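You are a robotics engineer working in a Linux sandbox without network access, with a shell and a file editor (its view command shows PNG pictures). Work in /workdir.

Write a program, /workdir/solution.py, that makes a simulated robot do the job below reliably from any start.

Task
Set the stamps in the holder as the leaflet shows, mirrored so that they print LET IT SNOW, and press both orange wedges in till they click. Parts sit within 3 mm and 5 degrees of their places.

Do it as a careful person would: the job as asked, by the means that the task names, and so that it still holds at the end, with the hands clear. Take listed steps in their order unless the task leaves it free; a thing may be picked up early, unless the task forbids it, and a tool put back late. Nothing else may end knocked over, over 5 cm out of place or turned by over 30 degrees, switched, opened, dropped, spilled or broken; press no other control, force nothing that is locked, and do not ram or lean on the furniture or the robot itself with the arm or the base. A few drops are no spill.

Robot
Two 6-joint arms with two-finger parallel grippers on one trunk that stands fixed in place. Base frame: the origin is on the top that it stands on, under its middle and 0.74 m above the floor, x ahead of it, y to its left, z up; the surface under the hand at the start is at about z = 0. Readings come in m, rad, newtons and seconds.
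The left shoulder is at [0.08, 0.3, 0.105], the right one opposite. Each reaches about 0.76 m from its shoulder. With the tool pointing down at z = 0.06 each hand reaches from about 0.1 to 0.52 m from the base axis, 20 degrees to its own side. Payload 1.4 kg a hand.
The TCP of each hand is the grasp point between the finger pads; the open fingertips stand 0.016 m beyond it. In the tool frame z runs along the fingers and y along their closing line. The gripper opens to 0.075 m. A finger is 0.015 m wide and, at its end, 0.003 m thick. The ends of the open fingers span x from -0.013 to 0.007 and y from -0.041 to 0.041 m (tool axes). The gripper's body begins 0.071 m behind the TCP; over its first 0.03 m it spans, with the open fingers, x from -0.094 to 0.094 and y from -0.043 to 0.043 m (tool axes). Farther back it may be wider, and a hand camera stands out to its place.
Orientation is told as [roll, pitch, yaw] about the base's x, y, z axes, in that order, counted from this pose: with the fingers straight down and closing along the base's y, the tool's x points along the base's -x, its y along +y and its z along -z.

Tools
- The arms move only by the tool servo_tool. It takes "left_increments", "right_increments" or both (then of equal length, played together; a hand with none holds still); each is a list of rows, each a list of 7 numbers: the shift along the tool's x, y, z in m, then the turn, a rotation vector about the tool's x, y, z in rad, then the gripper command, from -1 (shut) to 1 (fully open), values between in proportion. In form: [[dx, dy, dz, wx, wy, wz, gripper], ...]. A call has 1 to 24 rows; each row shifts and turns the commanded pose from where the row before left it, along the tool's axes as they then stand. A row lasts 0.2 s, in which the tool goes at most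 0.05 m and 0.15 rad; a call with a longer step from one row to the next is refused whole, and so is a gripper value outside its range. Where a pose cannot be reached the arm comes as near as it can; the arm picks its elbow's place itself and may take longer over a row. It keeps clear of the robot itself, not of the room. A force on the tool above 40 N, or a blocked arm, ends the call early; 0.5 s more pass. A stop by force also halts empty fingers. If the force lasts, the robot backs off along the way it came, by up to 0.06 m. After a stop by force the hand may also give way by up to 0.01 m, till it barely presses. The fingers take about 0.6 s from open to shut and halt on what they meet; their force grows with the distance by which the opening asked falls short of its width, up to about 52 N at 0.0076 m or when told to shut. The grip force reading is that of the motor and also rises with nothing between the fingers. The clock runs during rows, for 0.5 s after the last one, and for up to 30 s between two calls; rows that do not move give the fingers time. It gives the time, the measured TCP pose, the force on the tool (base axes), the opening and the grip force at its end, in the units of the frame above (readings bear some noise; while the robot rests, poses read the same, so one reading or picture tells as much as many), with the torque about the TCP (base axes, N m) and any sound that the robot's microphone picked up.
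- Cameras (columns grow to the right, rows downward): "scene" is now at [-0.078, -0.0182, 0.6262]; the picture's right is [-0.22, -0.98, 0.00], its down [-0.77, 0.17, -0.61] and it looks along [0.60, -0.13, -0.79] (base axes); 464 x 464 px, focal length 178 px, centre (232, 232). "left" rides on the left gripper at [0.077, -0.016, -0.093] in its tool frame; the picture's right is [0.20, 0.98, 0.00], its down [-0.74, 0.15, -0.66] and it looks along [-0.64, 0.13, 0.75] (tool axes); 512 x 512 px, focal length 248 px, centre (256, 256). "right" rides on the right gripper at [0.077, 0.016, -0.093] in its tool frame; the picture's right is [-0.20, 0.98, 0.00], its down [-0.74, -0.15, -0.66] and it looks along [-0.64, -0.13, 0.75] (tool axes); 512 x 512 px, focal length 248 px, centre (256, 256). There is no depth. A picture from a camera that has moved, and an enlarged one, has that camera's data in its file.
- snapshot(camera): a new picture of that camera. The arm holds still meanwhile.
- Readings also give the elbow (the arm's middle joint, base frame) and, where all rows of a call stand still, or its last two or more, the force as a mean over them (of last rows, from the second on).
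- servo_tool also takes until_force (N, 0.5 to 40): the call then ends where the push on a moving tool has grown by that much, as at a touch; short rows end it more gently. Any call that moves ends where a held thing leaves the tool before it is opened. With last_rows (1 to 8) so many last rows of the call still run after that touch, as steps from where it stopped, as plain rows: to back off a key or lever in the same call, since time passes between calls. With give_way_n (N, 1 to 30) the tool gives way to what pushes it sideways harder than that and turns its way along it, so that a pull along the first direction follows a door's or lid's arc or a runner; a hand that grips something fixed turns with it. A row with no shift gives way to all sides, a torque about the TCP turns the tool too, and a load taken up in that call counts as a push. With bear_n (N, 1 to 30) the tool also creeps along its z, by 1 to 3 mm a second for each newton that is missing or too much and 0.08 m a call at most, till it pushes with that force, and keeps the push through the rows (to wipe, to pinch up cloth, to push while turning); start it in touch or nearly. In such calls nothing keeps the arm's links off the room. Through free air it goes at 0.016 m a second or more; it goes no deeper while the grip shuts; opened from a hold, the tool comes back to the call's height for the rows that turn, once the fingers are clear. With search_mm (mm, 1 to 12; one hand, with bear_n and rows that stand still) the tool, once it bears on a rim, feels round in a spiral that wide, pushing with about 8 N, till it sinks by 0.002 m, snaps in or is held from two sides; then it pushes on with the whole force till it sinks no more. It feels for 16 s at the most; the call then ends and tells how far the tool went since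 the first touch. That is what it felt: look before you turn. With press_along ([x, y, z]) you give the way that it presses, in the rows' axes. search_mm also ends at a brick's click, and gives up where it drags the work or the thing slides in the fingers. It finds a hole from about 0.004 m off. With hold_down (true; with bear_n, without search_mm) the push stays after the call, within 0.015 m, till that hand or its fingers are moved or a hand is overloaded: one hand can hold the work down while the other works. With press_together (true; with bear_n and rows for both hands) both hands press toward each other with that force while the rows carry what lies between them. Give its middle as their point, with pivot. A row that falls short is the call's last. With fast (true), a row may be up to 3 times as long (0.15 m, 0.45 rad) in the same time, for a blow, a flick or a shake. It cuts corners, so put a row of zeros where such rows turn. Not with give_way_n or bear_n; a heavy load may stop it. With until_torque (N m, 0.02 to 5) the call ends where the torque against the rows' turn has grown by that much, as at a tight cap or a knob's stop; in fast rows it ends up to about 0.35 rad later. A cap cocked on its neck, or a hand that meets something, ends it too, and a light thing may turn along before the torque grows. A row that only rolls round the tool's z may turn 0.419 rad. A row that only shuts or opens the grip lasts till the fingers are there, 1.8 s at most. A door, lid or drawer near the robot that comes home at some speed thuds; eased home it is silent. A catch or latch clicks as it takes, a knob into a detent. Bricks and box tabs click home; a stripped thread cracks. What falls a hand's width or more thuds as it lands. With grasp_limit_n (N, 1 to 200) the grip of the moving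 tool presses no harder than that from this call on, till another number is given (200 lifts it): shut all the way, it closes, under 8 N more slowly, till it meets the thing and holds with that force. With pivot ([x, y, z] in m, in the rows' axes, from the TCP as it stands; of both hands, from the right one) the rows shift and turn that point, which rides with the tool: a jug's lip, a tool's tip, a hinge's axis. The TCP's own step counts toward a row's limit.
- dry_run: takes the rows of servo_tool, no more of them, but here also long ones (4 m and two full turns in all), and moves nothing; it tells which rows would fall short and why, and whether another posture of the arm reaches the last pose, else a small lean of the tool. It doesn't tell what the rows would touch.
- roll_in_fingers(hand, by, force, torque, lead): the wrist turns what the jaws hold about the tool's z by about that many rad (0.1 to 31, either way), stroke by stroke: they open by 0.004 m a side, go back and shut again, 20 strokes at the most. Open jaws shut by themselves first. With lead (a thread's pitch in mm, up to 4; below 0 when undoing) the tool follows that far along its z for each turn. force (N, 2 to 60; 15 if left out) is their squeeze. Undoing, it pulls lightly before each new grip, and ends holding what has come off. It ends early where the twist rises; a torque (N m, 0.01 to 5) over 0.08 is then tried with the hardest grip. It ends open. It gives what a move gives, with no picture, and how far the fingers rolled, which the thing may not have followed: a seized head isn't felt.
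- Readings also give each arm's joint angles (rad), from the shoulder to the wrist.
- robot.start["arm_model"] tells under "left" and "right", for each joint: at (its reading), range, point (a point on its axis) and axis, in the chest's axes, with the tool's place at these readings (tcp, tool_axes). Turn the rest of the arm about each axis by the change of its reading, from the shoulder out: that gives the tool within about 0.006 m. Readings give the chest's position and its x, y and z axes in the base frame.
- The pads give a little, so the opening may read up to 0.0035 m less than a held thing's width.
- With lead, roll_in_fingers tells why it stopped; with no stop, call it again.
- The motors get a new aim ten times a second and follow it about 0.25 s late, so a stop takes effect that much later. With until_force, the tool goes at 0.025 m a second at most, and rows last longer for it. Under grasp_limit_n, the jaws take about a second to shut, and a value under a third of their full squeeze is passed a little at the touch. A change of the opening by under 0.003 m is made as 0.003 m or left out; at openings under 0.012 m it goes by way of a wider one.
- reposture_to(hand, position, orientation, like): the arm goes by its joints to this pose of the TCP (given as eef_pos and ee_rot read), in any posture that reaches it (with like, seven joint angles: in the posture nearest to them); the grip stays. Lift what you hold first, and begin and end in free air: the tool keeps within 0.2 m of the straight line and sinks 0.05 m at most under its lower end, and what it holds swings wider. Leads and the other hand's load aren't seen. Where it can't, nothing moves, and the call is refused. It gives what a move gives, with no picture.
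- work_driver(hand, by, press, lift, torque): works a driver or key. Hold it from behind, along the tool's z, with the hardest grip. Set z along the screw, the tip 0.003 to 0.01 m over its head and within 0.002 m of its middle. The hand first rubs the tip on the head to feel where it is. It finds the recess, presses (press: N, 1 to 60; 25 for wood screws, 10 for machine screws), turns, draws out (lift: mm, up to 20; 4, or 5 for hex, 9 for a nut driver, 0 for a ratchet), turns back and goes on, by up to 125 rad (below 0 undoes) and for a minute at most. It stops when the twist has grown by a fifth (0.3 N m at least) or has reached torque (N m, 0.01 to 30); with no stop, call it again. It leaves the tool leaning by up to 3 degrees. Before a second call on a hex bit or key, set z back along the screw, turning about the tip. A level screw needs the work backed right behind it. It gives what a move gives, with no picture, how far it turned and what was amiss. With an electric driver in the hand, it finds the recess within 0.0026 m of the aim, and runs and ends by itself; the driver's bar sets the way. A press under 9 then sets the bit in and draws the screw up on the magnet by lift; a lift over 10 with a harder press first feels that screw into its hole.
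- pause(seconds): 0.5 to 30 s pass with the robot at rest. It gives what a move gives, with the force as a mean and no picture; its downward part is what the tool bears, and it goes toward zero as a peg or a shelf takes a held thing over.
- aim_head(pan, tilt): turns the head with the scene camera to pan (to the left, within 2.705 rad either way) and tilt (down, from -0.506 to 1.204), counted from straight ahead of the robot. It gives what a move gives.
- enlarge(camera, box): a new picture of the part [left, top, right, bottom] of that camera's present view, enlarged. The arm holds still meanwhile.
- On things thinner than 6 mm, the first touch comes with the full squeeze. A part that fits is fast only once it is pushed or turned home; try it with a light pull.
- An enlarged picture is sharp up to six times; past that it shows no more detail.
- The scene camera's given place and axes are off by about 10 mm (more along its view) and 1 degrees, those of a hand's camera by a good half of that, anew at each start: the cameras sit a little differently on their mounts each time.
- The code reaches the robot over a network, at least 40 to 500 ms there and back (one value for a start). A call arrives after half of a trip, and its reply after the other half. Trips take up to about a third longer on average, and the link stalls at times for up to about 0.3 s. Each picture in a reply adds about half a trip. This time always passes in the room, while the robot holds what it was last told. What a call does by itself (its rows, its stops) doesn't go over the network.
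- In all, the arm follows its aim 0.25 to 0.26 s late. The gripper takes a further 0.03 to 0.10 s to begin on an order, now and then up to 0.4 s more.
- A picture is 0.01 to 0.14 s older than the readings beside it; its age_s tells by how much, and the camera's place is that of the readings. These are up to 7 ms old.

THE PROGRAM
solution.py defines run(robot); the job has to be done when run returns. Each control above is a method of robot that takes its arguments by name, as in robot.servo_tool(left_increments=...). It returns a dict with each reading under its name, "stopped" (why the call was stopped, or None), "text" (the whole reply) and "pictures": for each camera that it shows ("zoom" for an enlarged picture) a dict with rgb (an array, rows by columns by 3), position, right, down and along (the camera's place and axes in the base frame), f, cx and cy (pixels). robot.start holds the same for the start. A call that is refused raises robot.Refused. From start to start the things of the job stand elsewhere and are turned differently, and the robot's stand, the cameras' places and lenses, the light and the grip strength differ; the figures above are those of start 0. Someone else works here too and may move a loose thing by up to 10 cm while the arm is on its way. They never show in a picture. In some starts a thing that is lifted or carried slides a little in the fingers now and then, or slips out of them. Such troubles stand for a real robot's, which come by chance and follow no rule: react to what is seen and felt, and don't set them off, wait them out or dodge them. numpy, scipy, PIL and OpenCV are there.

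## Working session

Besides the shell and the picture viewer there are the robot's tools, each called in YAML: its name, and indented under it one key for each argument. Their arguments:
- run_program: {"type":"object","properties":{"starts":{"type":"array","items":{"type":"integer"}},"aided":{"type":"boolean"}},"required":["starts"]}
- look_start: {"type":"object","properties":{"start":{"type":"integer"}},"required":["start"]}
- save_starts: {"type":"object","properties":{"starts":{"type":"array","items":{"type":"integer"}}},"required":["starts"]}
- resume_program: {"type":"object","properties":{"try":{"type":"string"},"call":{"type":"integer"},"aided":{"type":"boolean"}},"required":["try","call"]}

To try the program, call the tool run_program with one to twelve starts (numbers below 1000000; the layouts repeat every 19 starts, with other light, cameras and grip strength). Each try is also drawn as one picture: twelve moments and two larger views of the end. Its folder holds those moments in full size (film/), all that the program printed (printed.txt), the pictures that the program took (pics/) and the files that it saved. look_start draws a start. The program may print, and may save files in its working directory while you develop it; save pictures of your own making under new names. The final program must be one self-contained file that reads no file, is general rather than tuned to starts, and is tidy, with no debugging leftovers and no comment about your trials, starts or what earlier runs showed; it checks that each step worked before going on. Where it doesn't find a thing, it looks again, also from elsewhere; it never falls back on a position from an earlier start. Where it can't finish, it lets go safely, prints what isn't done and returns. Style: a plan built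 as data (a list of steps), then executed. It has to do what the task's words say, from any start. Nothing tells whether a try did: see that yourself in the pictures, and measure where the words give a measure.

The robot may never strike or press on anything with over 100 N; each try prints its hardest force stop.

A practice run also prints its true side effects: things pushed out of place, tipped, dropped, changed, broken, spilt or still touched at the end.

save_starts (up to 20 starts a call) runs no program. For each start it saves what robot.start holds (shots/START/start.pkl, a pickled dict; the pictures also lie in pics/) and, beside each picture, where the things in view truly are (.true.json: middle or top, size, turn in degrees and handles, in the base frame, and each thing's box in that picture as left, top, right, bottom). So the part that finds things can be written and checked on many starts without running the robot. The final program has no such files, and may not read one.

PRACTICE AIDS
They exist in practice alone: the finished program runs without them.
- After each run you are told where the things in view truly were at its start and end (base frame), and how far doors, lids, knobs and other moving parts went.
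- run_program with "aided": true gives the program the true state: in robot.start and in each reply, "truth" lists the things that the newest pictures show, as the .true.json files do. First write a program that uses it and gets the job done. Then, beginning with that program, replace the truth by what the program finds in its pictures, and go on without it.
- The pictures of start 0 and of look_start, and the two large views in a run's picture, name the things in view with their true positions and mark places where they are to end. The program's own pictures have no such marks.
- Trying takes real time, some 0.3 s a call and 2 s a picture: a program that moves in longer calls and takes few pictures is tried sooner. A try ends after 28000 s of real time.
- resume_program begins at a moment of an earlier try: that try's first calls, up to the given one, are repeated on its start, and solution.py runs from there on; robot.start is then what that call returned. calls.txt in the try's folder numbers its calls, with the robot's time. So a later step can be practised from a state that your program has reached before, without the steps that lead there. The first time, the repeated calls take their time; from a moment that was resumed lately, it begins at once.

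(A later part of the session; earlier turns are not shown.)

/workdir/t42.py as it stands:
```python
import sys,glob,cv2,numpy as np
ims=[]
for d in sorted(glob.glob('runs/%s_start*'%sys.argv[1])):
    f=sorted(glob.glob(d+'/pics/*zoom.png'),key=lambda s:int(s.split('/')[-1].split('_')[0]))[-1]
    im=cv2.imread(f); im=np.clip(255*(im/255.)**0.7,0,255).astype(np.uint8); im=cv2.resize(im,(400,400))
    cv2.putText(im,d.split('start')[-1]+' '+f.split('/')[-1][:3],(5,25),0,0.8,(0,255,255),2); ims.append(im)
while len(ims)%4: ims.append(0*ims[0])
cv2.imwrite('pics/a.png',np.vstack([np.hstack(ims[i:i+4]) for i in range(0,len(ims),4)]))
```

View /workdir/pics/a.png

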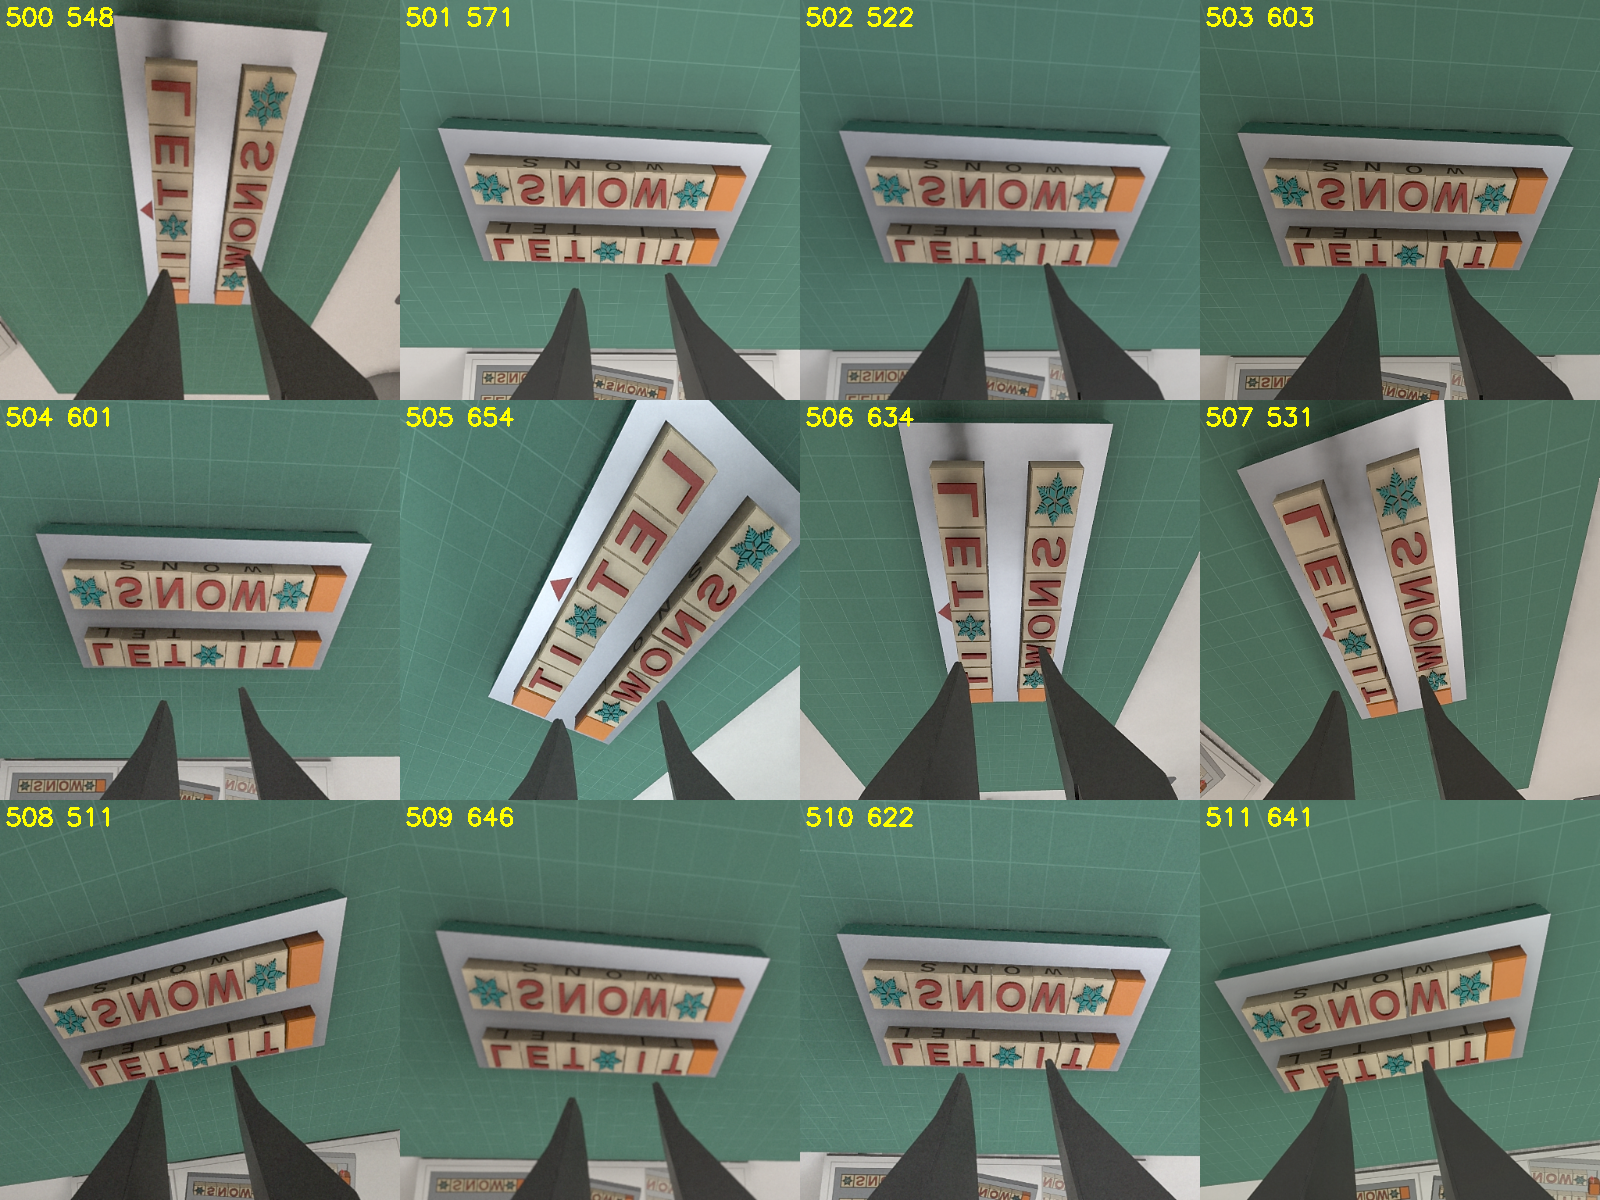

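View /workdir/runs/031_start505/film.png

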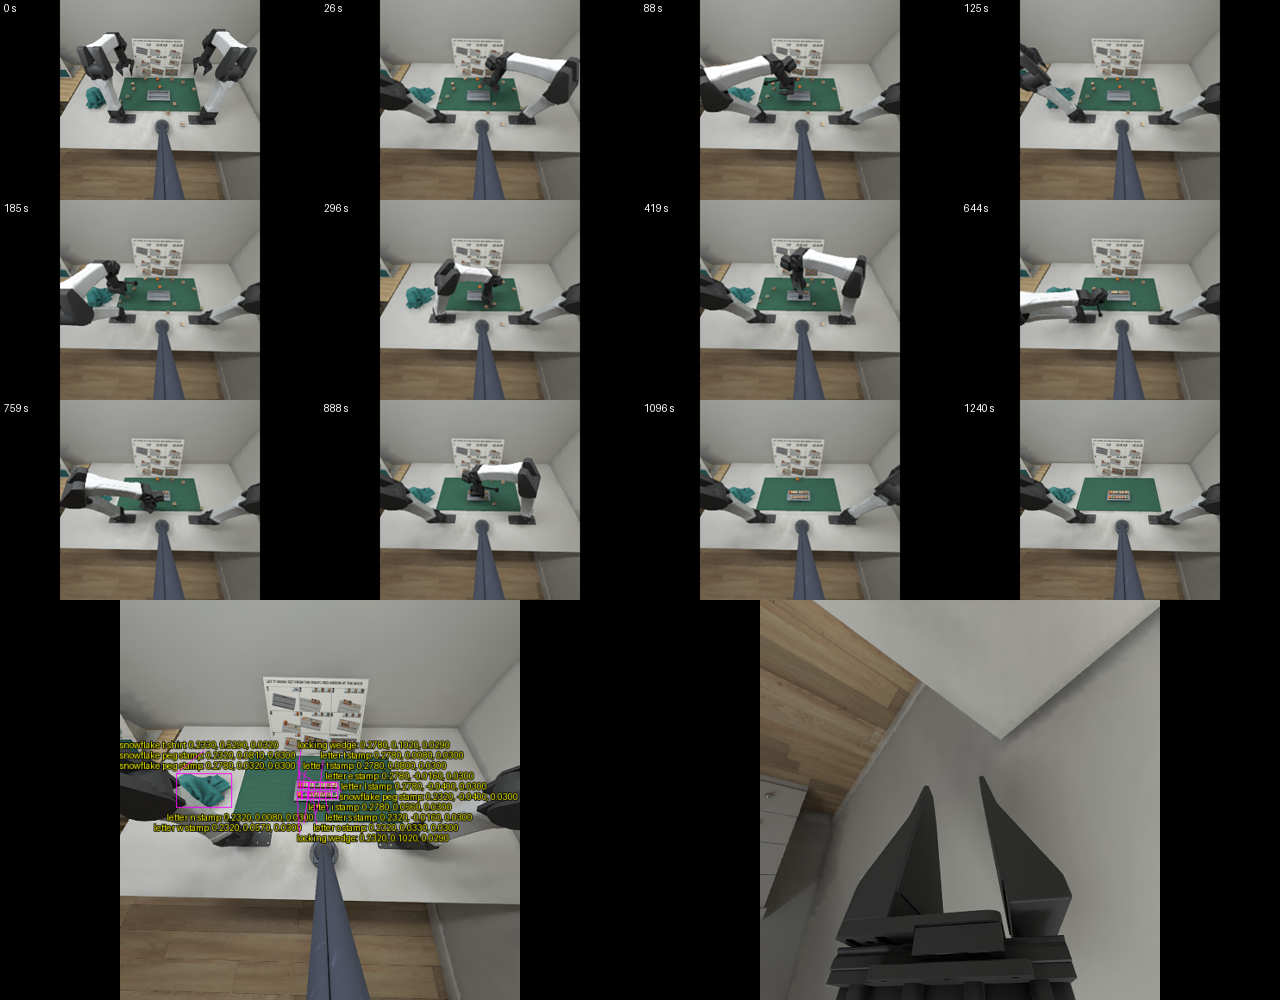

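run_program:
  starts: [512,513,514,515,516,517,518]

```text
start 512: the program ran to its end; ended at 1069 s after 608 calls; force stops 0; side effects: none; picture: runs/032_start512/film.png
truly, at the start (base frame, m): letter l stamp middle [0.328, 0.082, 0.021], turned -90.0 degrees; letter e stamp middle [0.231, -0.208, 0.021], turned 114.0 degrees; letter t stamp middle [0.36, -0.343, 0.021], turned -15.0 degrees; snowflake peg stamp middle [0.146, 0.12, 0.012], turned -7.0 degrees; letter i stamp middle [0.182, -0.31, 0.021], turned -151.0 degrees; letter t stamp middle [0.405, 0.087, 0.021], turned 134.0 degrees; snowflake peg stamp middle [0.235, 0.163, 0.021], turned 73.0 degrees; letter s stamp middle [0.38, 0.172, 0.021], turned 9.0 degrees; letter n stamp middle [0.3, -0.216, 0.021], turned 111.0 degrees; letter o stamp middle [0.234, 0.234, 0.021], turned -67.0 degrees; letter w stamp middle [0.49, -0.164, 0.021], turned -64.0 degrees; snowflake peg stamp middle [0.214, -0.163, 0.021], turned -135.0 degrees; locking wedge middle [0.35, -0.287, 0.017], turned 83.0 degrees; locking wedge middle [0.414, -0.146, 0.017], turned -91.0 degrees; snowflake t-shirt middle [0.283, 0.429, 0.032], its own corners (two of the hem, then the upper outer ends) [[0.204, 0.425, 0.001], [0.276, 0.433, 0.001], [0.332, 0.331, 0.001], [0.228, 0.506, 0.001]], the middle of its top edge [0.367, 0.406, 0.005], 20% lying open; green project board middle [0.345, -0.07, 0.004], turned -90.0 degrees
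truly, at the end (base frame, m): letter l stamp middle [0.328, -0.14, 0.03], turned -90.0 degrees; letter e stamp middle [0.328, -0.116, 0.03], turned -90.0 degrees; letter t stamp middle [0.328, -0.02, 0.03], turned -90.0 degrees; snowflake peg stamp middle [0.282, -0.02, 0.03], turned -90.0 degrees; letter i stamp middle [0.327, -0.044, 0.03], turned -90.0 degrees; letter t stamp middle [0.328, -0.092, 0.03], turned -90.0 degrees; snowflake peg stamp middle [0.282, -0.14, 0.03], turned 90.0 degrees; letter s stamp middle [0.282, -0.116, 0.03], turned -90.0 degrees; letter n stamp middle [0.282, -0.092, 0.03], turned 90.0 degrees; letter o stamp middle [0.282, -0.068, 0.03], turned -90.0 degrees; letter w stamp middle [0.282, -0.044, 0.03], turned -90.0 degrees; snowflake peg stamp middle [0.328, -0.068, 0.03], turned -90.0 degrees; locking wedge middle [0.282, 0.002, 0.029], turned 88.0 degrees; locking wedge middle [0.328, 0.002, 0.029], turned 90.0 degrees; snowflake t-shirt middle [0.283, 0.429, 0.032], its own corners (two of the hem, then the upper outer ends) [[0.204, 0.425, 0.001], [0.276, 0.433, 0.001], [0.332, 0.331, 0.001], [0.228, 0.506, 0.001]], the middle of its top edge [0.367, 0.406, 0.005], 20% lying open
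Trying again: the part is not where it was.
Done: both rows are set and both wedges have clicked.

start 513: the program ran to its end; ended at 870 s after 510 calls; force stops 0; side effects: none; picture: runs/032_start513/film.png
truly, at the start (base frame, m): letter l stamp middle [0.375, 0.164, 0.021], turned 159.0 degrees; letter t stamp middle [0.35, -0.449, 0.021], turned 24.0 degrees; snowflake peg stamp middle [0.298, 0.111, 0.021], turned 18.0 degrees; letter i stamp middle [0.258, -0.347, 0.021], turned 37.0 degrees; letter t stamp middle [0.386, 0.064, 0.021], turned 164.0 degrees; snowflake peg stamp middle [0.23, 0.115, 0.021], turned 92.0 degrees; letter s stamp middle [0.3, 0.056, 0.021], turned 125.0 degrees; letter n stamp middle [0.363, -0.392, 0.021], turned 168.0 degrees; letter o stamp middle [0.19, 0.125, 0.021], turned 176.0 degrees; letter w stamp middle [0.429, -0.023, 0.021], turned -51.0 degrees; snowflake peg stamp middle [0.181, -0.294, 0.021], turned 167.0 degrees; locking wedge middle [0.483, 0.003, 0.017], turned -97.0 degrees; locking wedge middle [0.348, -0.312, 0.017], turned -62.0 degrees; snowflake t-shirt middle [0.283, 0.379, 0.032], its own corners (two of the hem, then the upper outer ends) [[0.204, 0.375, 0.001], [0.276, 0.383, 0.001], [0.332, 0.281, 0.001], [0.228, 0.456, 0.001]], the middle of its top edge [0.367, 0.356, 0.005], 20% lying open; green project board middle [0.345, -0.12, 0.004], turned -90.0 degrees; stamp holder middle [0.305, -0.12, 0.018], turned -90.0 degrees
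truly, at the end (base frame, m): letter l stamp middle [0.328, -0.19, 0.03], turned -90.0 degrees; letter e stamp middle [0.328, -0.166, 0.03], turned -90.0 degrees; letter t stamp middle [0.328, -0.069, 0.03], turned -90.0 degrees; snowflake peg stamp middle [0.282, -0.19, 0.03], turned 90.0 degrees; letter i stamp middle [0.328, -0.094, 0.03], turned 90.0 degrees; letter t stamp middle [0.328, -0.142, 0.03], turned -90.0 degrees; snowflake peg stamp middle [0.282, -0.07, 0.03], turned 90.0 degrees; letter s stamp middle [0.282, -0.166, 0.03], turned -90.0 degrees; letter n stamp middle [0.282, -0.142, 0.03], turned -90.0 degrees; letter o stamp middle [0.282, -0.118, 0.03], turned 90.0 degrees; letter w stamp middle [0.282, -0.094, 0.03], turned -90.0 degrees; snowflake peg stamp middle [0.328, -0.118, 0.03], turned -90.0 degrees; locking wedge middle [0.282, -0.047, 0.029], turned -91.0 degrees; locking wedge middle [0.328, -0.047, 0.029], turned 90.0 degrees
Done: both rows are set and both wedges have clicked.

start 514: the program ran to its end; ended at 756 s after 472 calls; force stops 0; side effects: none; picture: runs/032_start514/film.png
truly, at the start (base frame, m): letter l stamp middle [0.307, -0.04, 0.021], turned -117.0 degrees; letter t stamp middle [0.436, -0.424, 0.021], turned -179.0 degrees; snowflake peg stamp middle [0.195, 0.135, 0.021], turned 98.0 degrees; letter i stamp middle [0.228, -0.527, 0.012], turned 19.0 degrees; letter t stamp middle [0.445, -0.009, 0.021], turned -129.0 degrees; snowflake peg stamp middle [0.12, 0.074, 0.013], turned -87.0 degrees; letter s stamp middle [0.333, 0.069, 0.021], turned -159.0 degrees; letter n stamp middle [0.354, -0.397, 0.021], turned -25.0 degrees; letter o stamp middle [0.194, 0.058,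 0.021], turned -125.0 degrees; letter w stamp middle [0.489, -0.144, 0.021], turned 180.0 degrees; snowflake peg stamp middle [0.205, -0.32, 0.021], turned -154.0 degrees; locking wedge middle [0.343, 0.008, 0.017], turned 120.0 degrees; locking wedge middle [0.407, -0.321, 0.017], turned 108.0 degrees; snowflake t-shirt middle [0.283, 0.329, 0.032], its own corners (two of the hem, then the upper outer ends) [[0.204, 0.325, 0.001], [0.276, 0.333, 0.001], [0.332, 0.231, 0.001], [0.228, 0.406, 0.001]], the middle of its top edge [0.367, 0.306, 0.005], 20% lying open; green project board middle [0.345, -0.17, 0.004], turned -90.0 degrees; stamp holder middle [0.305, -0.17, 0.018], turned -90.0 degrees
truly, at the end (base frame, m): letter l stamp middle [0.328, -0.24, 0.03], turned -90.0 degrees; letter e stamp middle [0.328, -0.216, 0.03], turned -90.0 degrees; letter t stamp middle [0.328, -0.12, 0.03], turned -90.0 degrees; snowflake peg stamp middle [0.282, -0.119, 0.03], turned 90.0 degrees; letter i stamp middle [0.328, -0.144, 0.03], turned 90.0 degrees; letter t stamp middle [0.328, -0.192, 0.03], turned -90.0 degrees; snowflake peg stamp middle [0.282, -0.24, 0.03], turned -90.0 degrees; letter s stamp middle [0.282, -0.216, 0.03], turned -90.0 degrees; letter n stamp middle [0.282, -0.192, 0.03], turned 90.0 degrees; letter o stamp middle [0.282, -0.168, 0.03], turned -90.0 degrees; letter w stamp middle [0.282, -0.144, 0.03], turned -90.0 degrees; snowflake peg stamp middle [0.328, -0.168, 0.03], turned -90.0 degrees; locking wedge middle [0.282, -0.097, 0.029], turned -90.0 degrees; locking wedge middle [0.328, -0.097, 0.029], turned -90.0 degrees
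Done: both rows are set and both wedges have clicked.

start 515: the program ran to its end; ended at 885 s after 527 calls; force stops 0; side effects: none; picture: runs/032_start515/film.png
truly, at the start (base frame, m): letter l stamp middle [0.362, 0.149, 0.021], turned -83.0 degrees; letter e stamp middle [0.197, -0.176, 0.021], turned -3.0 degrees; letter t stamp middle [0.318, -0.278, 0.021], turned 80.0 degrees; snowflake peg stamp middle [0.148, 0.165, 0.012], turned 155.0 degrees; letter i stamp middle [0.181, -0.265, 0.021], turned 70.0 degrees; letter t stamp middle [0.47, -0.08, 0.021], turned -96.0 degrees; snowflake peg stamp middle [0.224, 0.057, 0.021], turned -89.0 degrees; letter s stamp middle [0.373, 0.201, 0.021], turned -57.0 degrees; letter n stamp middle [0.388, -0.351, 0.021], turned 40.0 degrees; letter o stamp middle [0.211, 0.097, 0.021], turned -80.0 degrees; letter w stamp middle [0.45, -0.148, 0.021], turned -94.0 degrees; locking wedge middle [0.433, -0.288, 0.017], turned -103.0 degrees; locking wedge middle [0.492, -0.22, 0.017], turned 97.0 degrees; snowflake t-shirt middle [0.283, 0.379, 0.032], its own corners (two of the hem, then the upper outer ends) [[0.204, 0.375, 0.001], [0.276, 0.383, 0.001], [0.332, 0.281, 0.001], [0.228, 0.456, 0.001]], the middle of its top edge [0.367, 0.356, 0.005], 20% lying open; green project board middle [0.345, -0.12, 0.004], turned -90.0 degrees; stamp holder middle [0.305, -0.12, 0.018], turned -90.0 degrees
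truly, at the end (base frame, m): letter l stamp middle [0.328, -0.19, 0.03], turned -90.0 degrees; letter e stamp middle [0.328, -0.166, 0.03], turned -89.0 degrees; letter t stamp middle [0.328, -0.142, 0.03], turned -89.0 degrees; snowflake peg stamp middle [0.282, -0.07, 0.03], turned 90.0 degrees; letter i stamp middle [0.328, -0.094, 0.03], turned 91.0 degrees; letter t stamp middle [0.328, -0.07, 0.03], turned -89.0 degrees; snowflake peg stamp middle [0.328, -0.118, 0.03], turned -89.0 degrees; letter s stamp middle [0.282, -0.166, 0.03], turned -90.0 degrees; letter n stamp middle [0.282, -0.142, 0.03], turned 90.0 degrees; letter o stamp middle [0.281, -0.118, 0.03], turned -90.0 degrees; letter w stamp middle [0.281, -0.094, 0.03], turned -90.0 degrees; snowflake peg stamp middle [0.282, -0.19, 0.03], turned 90.0 degrees; locking wedge middle [0.282, -0.048, 0.029], turned -90.0 degrees; locking wedge middle [0.328, -0.048, 0.029], turned -89.0 degrees
Done: both rows are set and both wedges have clicked.

start 516: the program ran to its end; ended at 1122 s after 550 calls; force stops 0; side effects: none; picture: runs/032_start516/film.png
truly, at the start (base frame, m): letter l stamp middle [0.328, 0.082, 0.021], turned -90.0 degrees; letter e stamp middle [0.248, -0.325, 0.021], turned 17.0 degrees; letter t stamp middle [0.358, -0.401, 0.021], turned 106.0 degrees; snowflake peg stamp middle [0.193, 0.151, 0.021], turned 77.0 degrees; letter i stamp middle [0.216, -0.226, 0.021], turned 144.0 degrees; letter t stamp middle [0.415, 0.04, 0.021], turned 68.0 degrees; snowflake peg stamp middle [0.207, 0.228, 0.021], turned 137.0 degrees; letter s stamp middle [0.439, 0.154, 0.021], turned -99.0 degrees; letter n stamp middle [0.433, -0.361, 0.021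], turned 177.0 degrees; letter o stamp middle [0.279, 0.098, 0.021], turned 136.0 degrees; letter w stamp middle [0.424, -0.26, 0.021], turned 68.0 degrees; snowflake peg stamp middle [0.201, -0.157, 0.021], turned 140.0 degrees; locking wedge middle [0.48, -0.121, 0.017], turned -104.0 degrees; locking wedge middle [0.486, 0.03, 0.017], turned -126.0 degrees; snowflake t-shirt middle [0.283, 0.429, 0.032], its own corners (two of the hem, then the upper outer ends) [[0.204, 0.425, 0.001], [0.276, 0.433, 0.001], [0.332, 0.331, 0.001], [0.228, 0.506, 0.001]], the middle of its top edge [0.367, 0.406, 0.005], 20% lying open; green project board middle [0.345, -0.07, 0.004], turned -90.0 degrees
truly, at the end (base frame, m): letter l stamp middle [0.327, -0.14, 0.03], turned -90.0 degrees; letter e stamp middle [0.327, -0.116, 0.03], turned -90.0 degrees; letter t stamp middle [0.328, -0.02, 0.03], turned -90.0 degrees; snowflake peg stamp middle [0.282, -0.14, 0.03], turned 90.0 degrees; letter i stamp middle [0.327, -0.044, 0.03], turned 90.0 degrees; letter t stamp middle [0.327, -0.092, 0.03], turned -90.0 degrees; snowflake peg stamp middle [0.282, -0.019, 0.03], turned -90.0 degrees; letter s stamp middle [0.282, -0.116, 0.03], turned -90.0 degrees; letter n stamp middle [0.281, -0.092, 0.03], turned -90.0 degrees; letter o stamp middle [0.282, -0.067, 0.03], turned -90.0 degrees; letter w stamp middle [0.281, -0.043, 0.03], turned -90.0 degrees; snowflake peg stamp middle [0.328, -0.068, 0.03], turned 90.0 degrees; locking wedge middle [0.328, 0.002, 0.029], turned -90.0 degrees; locking wedge middle [0.282, 0.002, 0.029], turned 90.0 degrees
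Done: both rows are set and both wedges have clicked.

start 517: the program ran to its end; ended at 1145 s after 635 calls; force stops 0; side effects: none; picture: runs/032_start517/film.png
truly, at the start (base frame, m): letter l stamp middle [0.328, -0.168, 0.021], turned -90.0 degrees; letter e stamp middle [0.225, -0.543, 0.021], turned -36.0 degrees; letter t stamp middle [0.403, -0.637, 0.021], turned 98.0 degrees; snowflake peg stamp middle [0.212, -0.044, 0.021], turned -137.0 degrees; letter i stamp middle [0.07, -0.424, 0.013], turned -3.0 degrees; letter t stamp middle [0.449, -0.107, 0.021], turned 143.0 degrees; snowflake peg stamp middle [0.279, -0.007, 0.021], turned -85.0 degrees; letter s stamp middle [0.391, 0.046, 0.012], turned -107.0 degrees; letter n stamp middle [0.453, -0.562, 0.021], turned -70.0 degrees; letter o stamp middle [0.156, -0.142, 0.012], turned -121.0 degrees; letter w stamp middle [0.36, -0.489, 0.021], turned 114.0 degrees; snowflake peg stamp middle [0.14, -0.429, 0.013], turned 62.0 degrees; locking wedge middle [0.367, -0.111, 0.017], turned -89.0 degrees; snowflake t-shirt middle [0.283, 0.179, 0.032], its own corners (two of the hem, then the upper outer ends) [[0.204, 0.175, 0.001], [0.276, 0.183, 0.001], [0.332, 0.081, 0.001], [0.228, 0.256, 0.001]], the middle of its top edge [0.367, 0.156, 0.005], 20% lying open; stamp holder middle [0.305, -0.32, 0.018], turned -90.0 degrees; green project board middle [0.345, -0.32, 0.004], turned -90.0 degrees
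truly, at the end (base frame, m): letter l stamp middle [0.328, -0.39, 0.03], turned -90.0 degrees; letter e stamp middle [0.328, -0.366, 0.03], turned -90.0 degrees; letter t stamp middle [0.328, -0.27, 0.03], turned -90.0 degrees; snowflake peg stamp middle [0.282, -0.39, 0.03], turned -90.0 degrees; letter i stamp middle [0.328, -0.294, 0.03], turned 90.0 degrees; letter t stamp middle [0.328, -0.342, 0.03], turned -90.0 degrees; snowflake peg stamp middle [0.282, -0.27, 0.03], turned -90.0 degrees; letter s stamp middle [0.283, -0.366, 0.03], turned -90.0 degrees; letter n stamp middle [0.282, -0.342, 0.03], turned 90.0 degrees; letter o stamp middle [0.282, -0.318, 0.03], turned -90.0 degrees; letter w stamp middle [0.282, -0.294, 0.03], turned -90.0 degrees; snowflake peg stamp middle [0.328, -0.318, 0.03], turned -90.0 degrees; locking wedge middle [0.282, -0.248, 0.029], turned -90.0 degrees; locking wedge middle [0.328, -0.248, 0.029], turned 90.0 degrees
Trying again: the part needs another grip.
Trying again: the part needs another grip.
Trying again: the part needs another grip.
Done: both rows are set and both wedges have clicked.

start 518: the program ran to its end; ended at 919 s after 523 calls; force stops 0; side effects: none; picture: runs/032_start518/film.png
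truly, at the start (base frame, m): letter l stamp middle [0.328, 0.032, 0.021], turned -90.0 degrees; letter t stamp middle [0.401, -0.441, 0.021], turned 98.0 degrees; snowflake peg stamp middle [0.227, 0.089, 0.021], turned 37.0 degrees; letter i stamp middle [0.267, -0.242, 0.021], turned -73.0 degrees; letter t stamp middle [0.437, -0.016, 0.021], turned 71.0 degrees; snowflake peg stamp middle [0.281, 0.106, 0.021], turned 163.0 degrees; letter s stamp middle [0.427, 0.139, 0.021], turned 165.0 degrees; letter n stamp middle [0.348, -0.434, 0.021], turned -78.0 degrees; letter o stamp middle [0.216, 0.16, 0.021], turned 35.0 degrees; letter w stamp middle [0.434, -0.224, 0.021], turned -24.0 degrees; snowflake peg stamp middle [0.176, -0.198, 0.021], turned -49.0 degrees; locking wedge middle [0.477, -0.151, 0.017], turned 85.0 degrees; locking wedge middle [0.357, -0.336, 0.017], turned 33.0 degrees; snowflake t-shirt middle [0.283, 0.379, 0.032], its own corners (two of the hem, then the upper outer ends) [[0.204, 0.375, 0.001], [0.276, 0.383, 0.001], [0.332, 0.281, 0.001], [0.228, 0.456, 0.001]], the middle of its top edge [0.367, 0.356, 0.005], 20% lying open; green project board middle [0.345, -0.12, 0.004], turned -90.0 degrees; stamp holder middle [0.305, -0.12, 0.018], turned -90.0 degrees
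truly, at the end (base frame, m): letter l stamp middle [0.328, -0.19, 0.03], turned -90.0 degrees; letter e stamp middle [0.328, -0.166, 0.03], turned -90.0 degrees; letter t stamp middle [0.328, -0.069, 0.03], turned -90.0 degrees; snowflake peg stamp middle [0.282, -0.07, 0.03], turned 90.0 degrees; letter i stamp middle [0.328, -0.094, 0.03], turned -90.0 degrees; letter t stamp middle [0.328, -0.142, 0.03], turned -90.0 degrees; snowflake peg stamp middle [0.282, -0.19, 0.03], turned 90.0 degrees; letter s stamp middle [0.282, -0.166, 0.03], turned -90.0 degrees; letter n stamp middle [0.282, -0.142, 0.03], turned 90.0 degrees; letter o stamp middle [0.282, -0.118, 0.03], turned 90.0 degrees; letter w stamp middle [0.282, -0.094, 0.03], turned -90.0 degrees; snowflake peg stamp middle [0.328, -0.118, 0.03], turned -90.0 degrees; locking wedge middle [0.328, -0.047, 0.029], turned -90.0 degrees; locking wedge middle [0.282, -0.048, 0.029], turned -90.0 degrees
Trying again: the part needs another grip.
Trying again: the part needs another grip.
Trying again: the part slipped out.
Done: both rows are set and both wedges have clicked.
```

```bash
cd /workdir && python3 t42.py 032 && md5sum solution.py runs/032_start518/solution.py && grep -c "slipped" runs/03[12]_start*/printed.txt | grep -v ":0"; grep -h "Trying" runs/03[12]_start*/printed.txt | sort | uniq -c; grep -n "open(\|truth\|#.*start\|#.*trial" solution.py | head
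```

```text
ab69c675e5c2c9331d1c77c6c2c0b743  solution.py
ab69c675e5c2c9331d1c77c6c2c0b743  runs/032_start518/solution.py
runs/031_start500/printed.txt:1
runs/031_start506/printed.txt:1
runs/031_start509/printed.txt:1
runs/032_start518/printed.txt:1
      2 Trying again: the part is not where it was.
      7 Trying again: the part needs another grip.
      4 Trying again: the part slipped out.
```

View /workdir/pics/a.png

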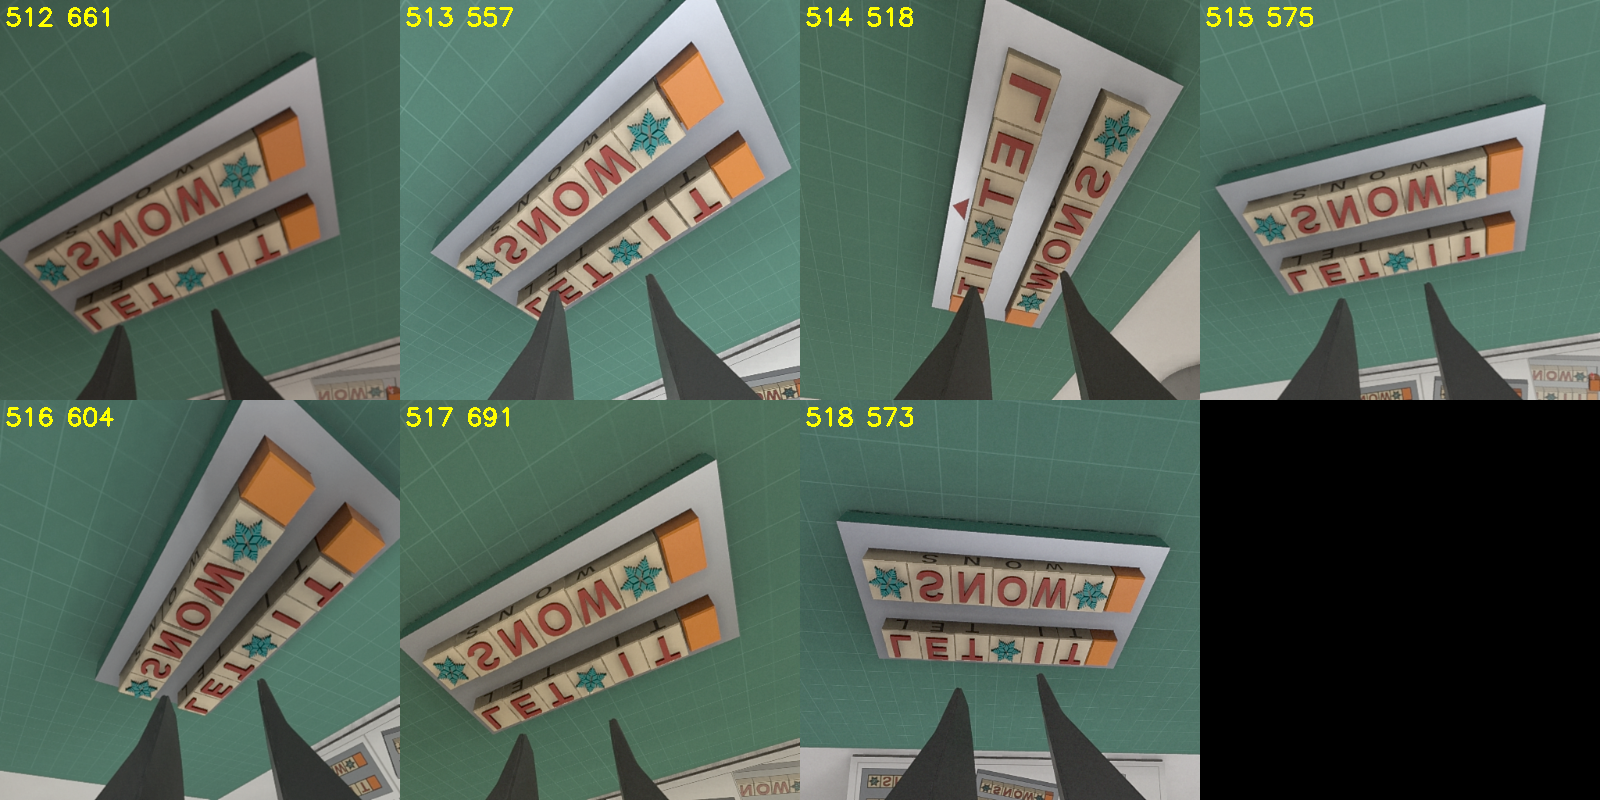

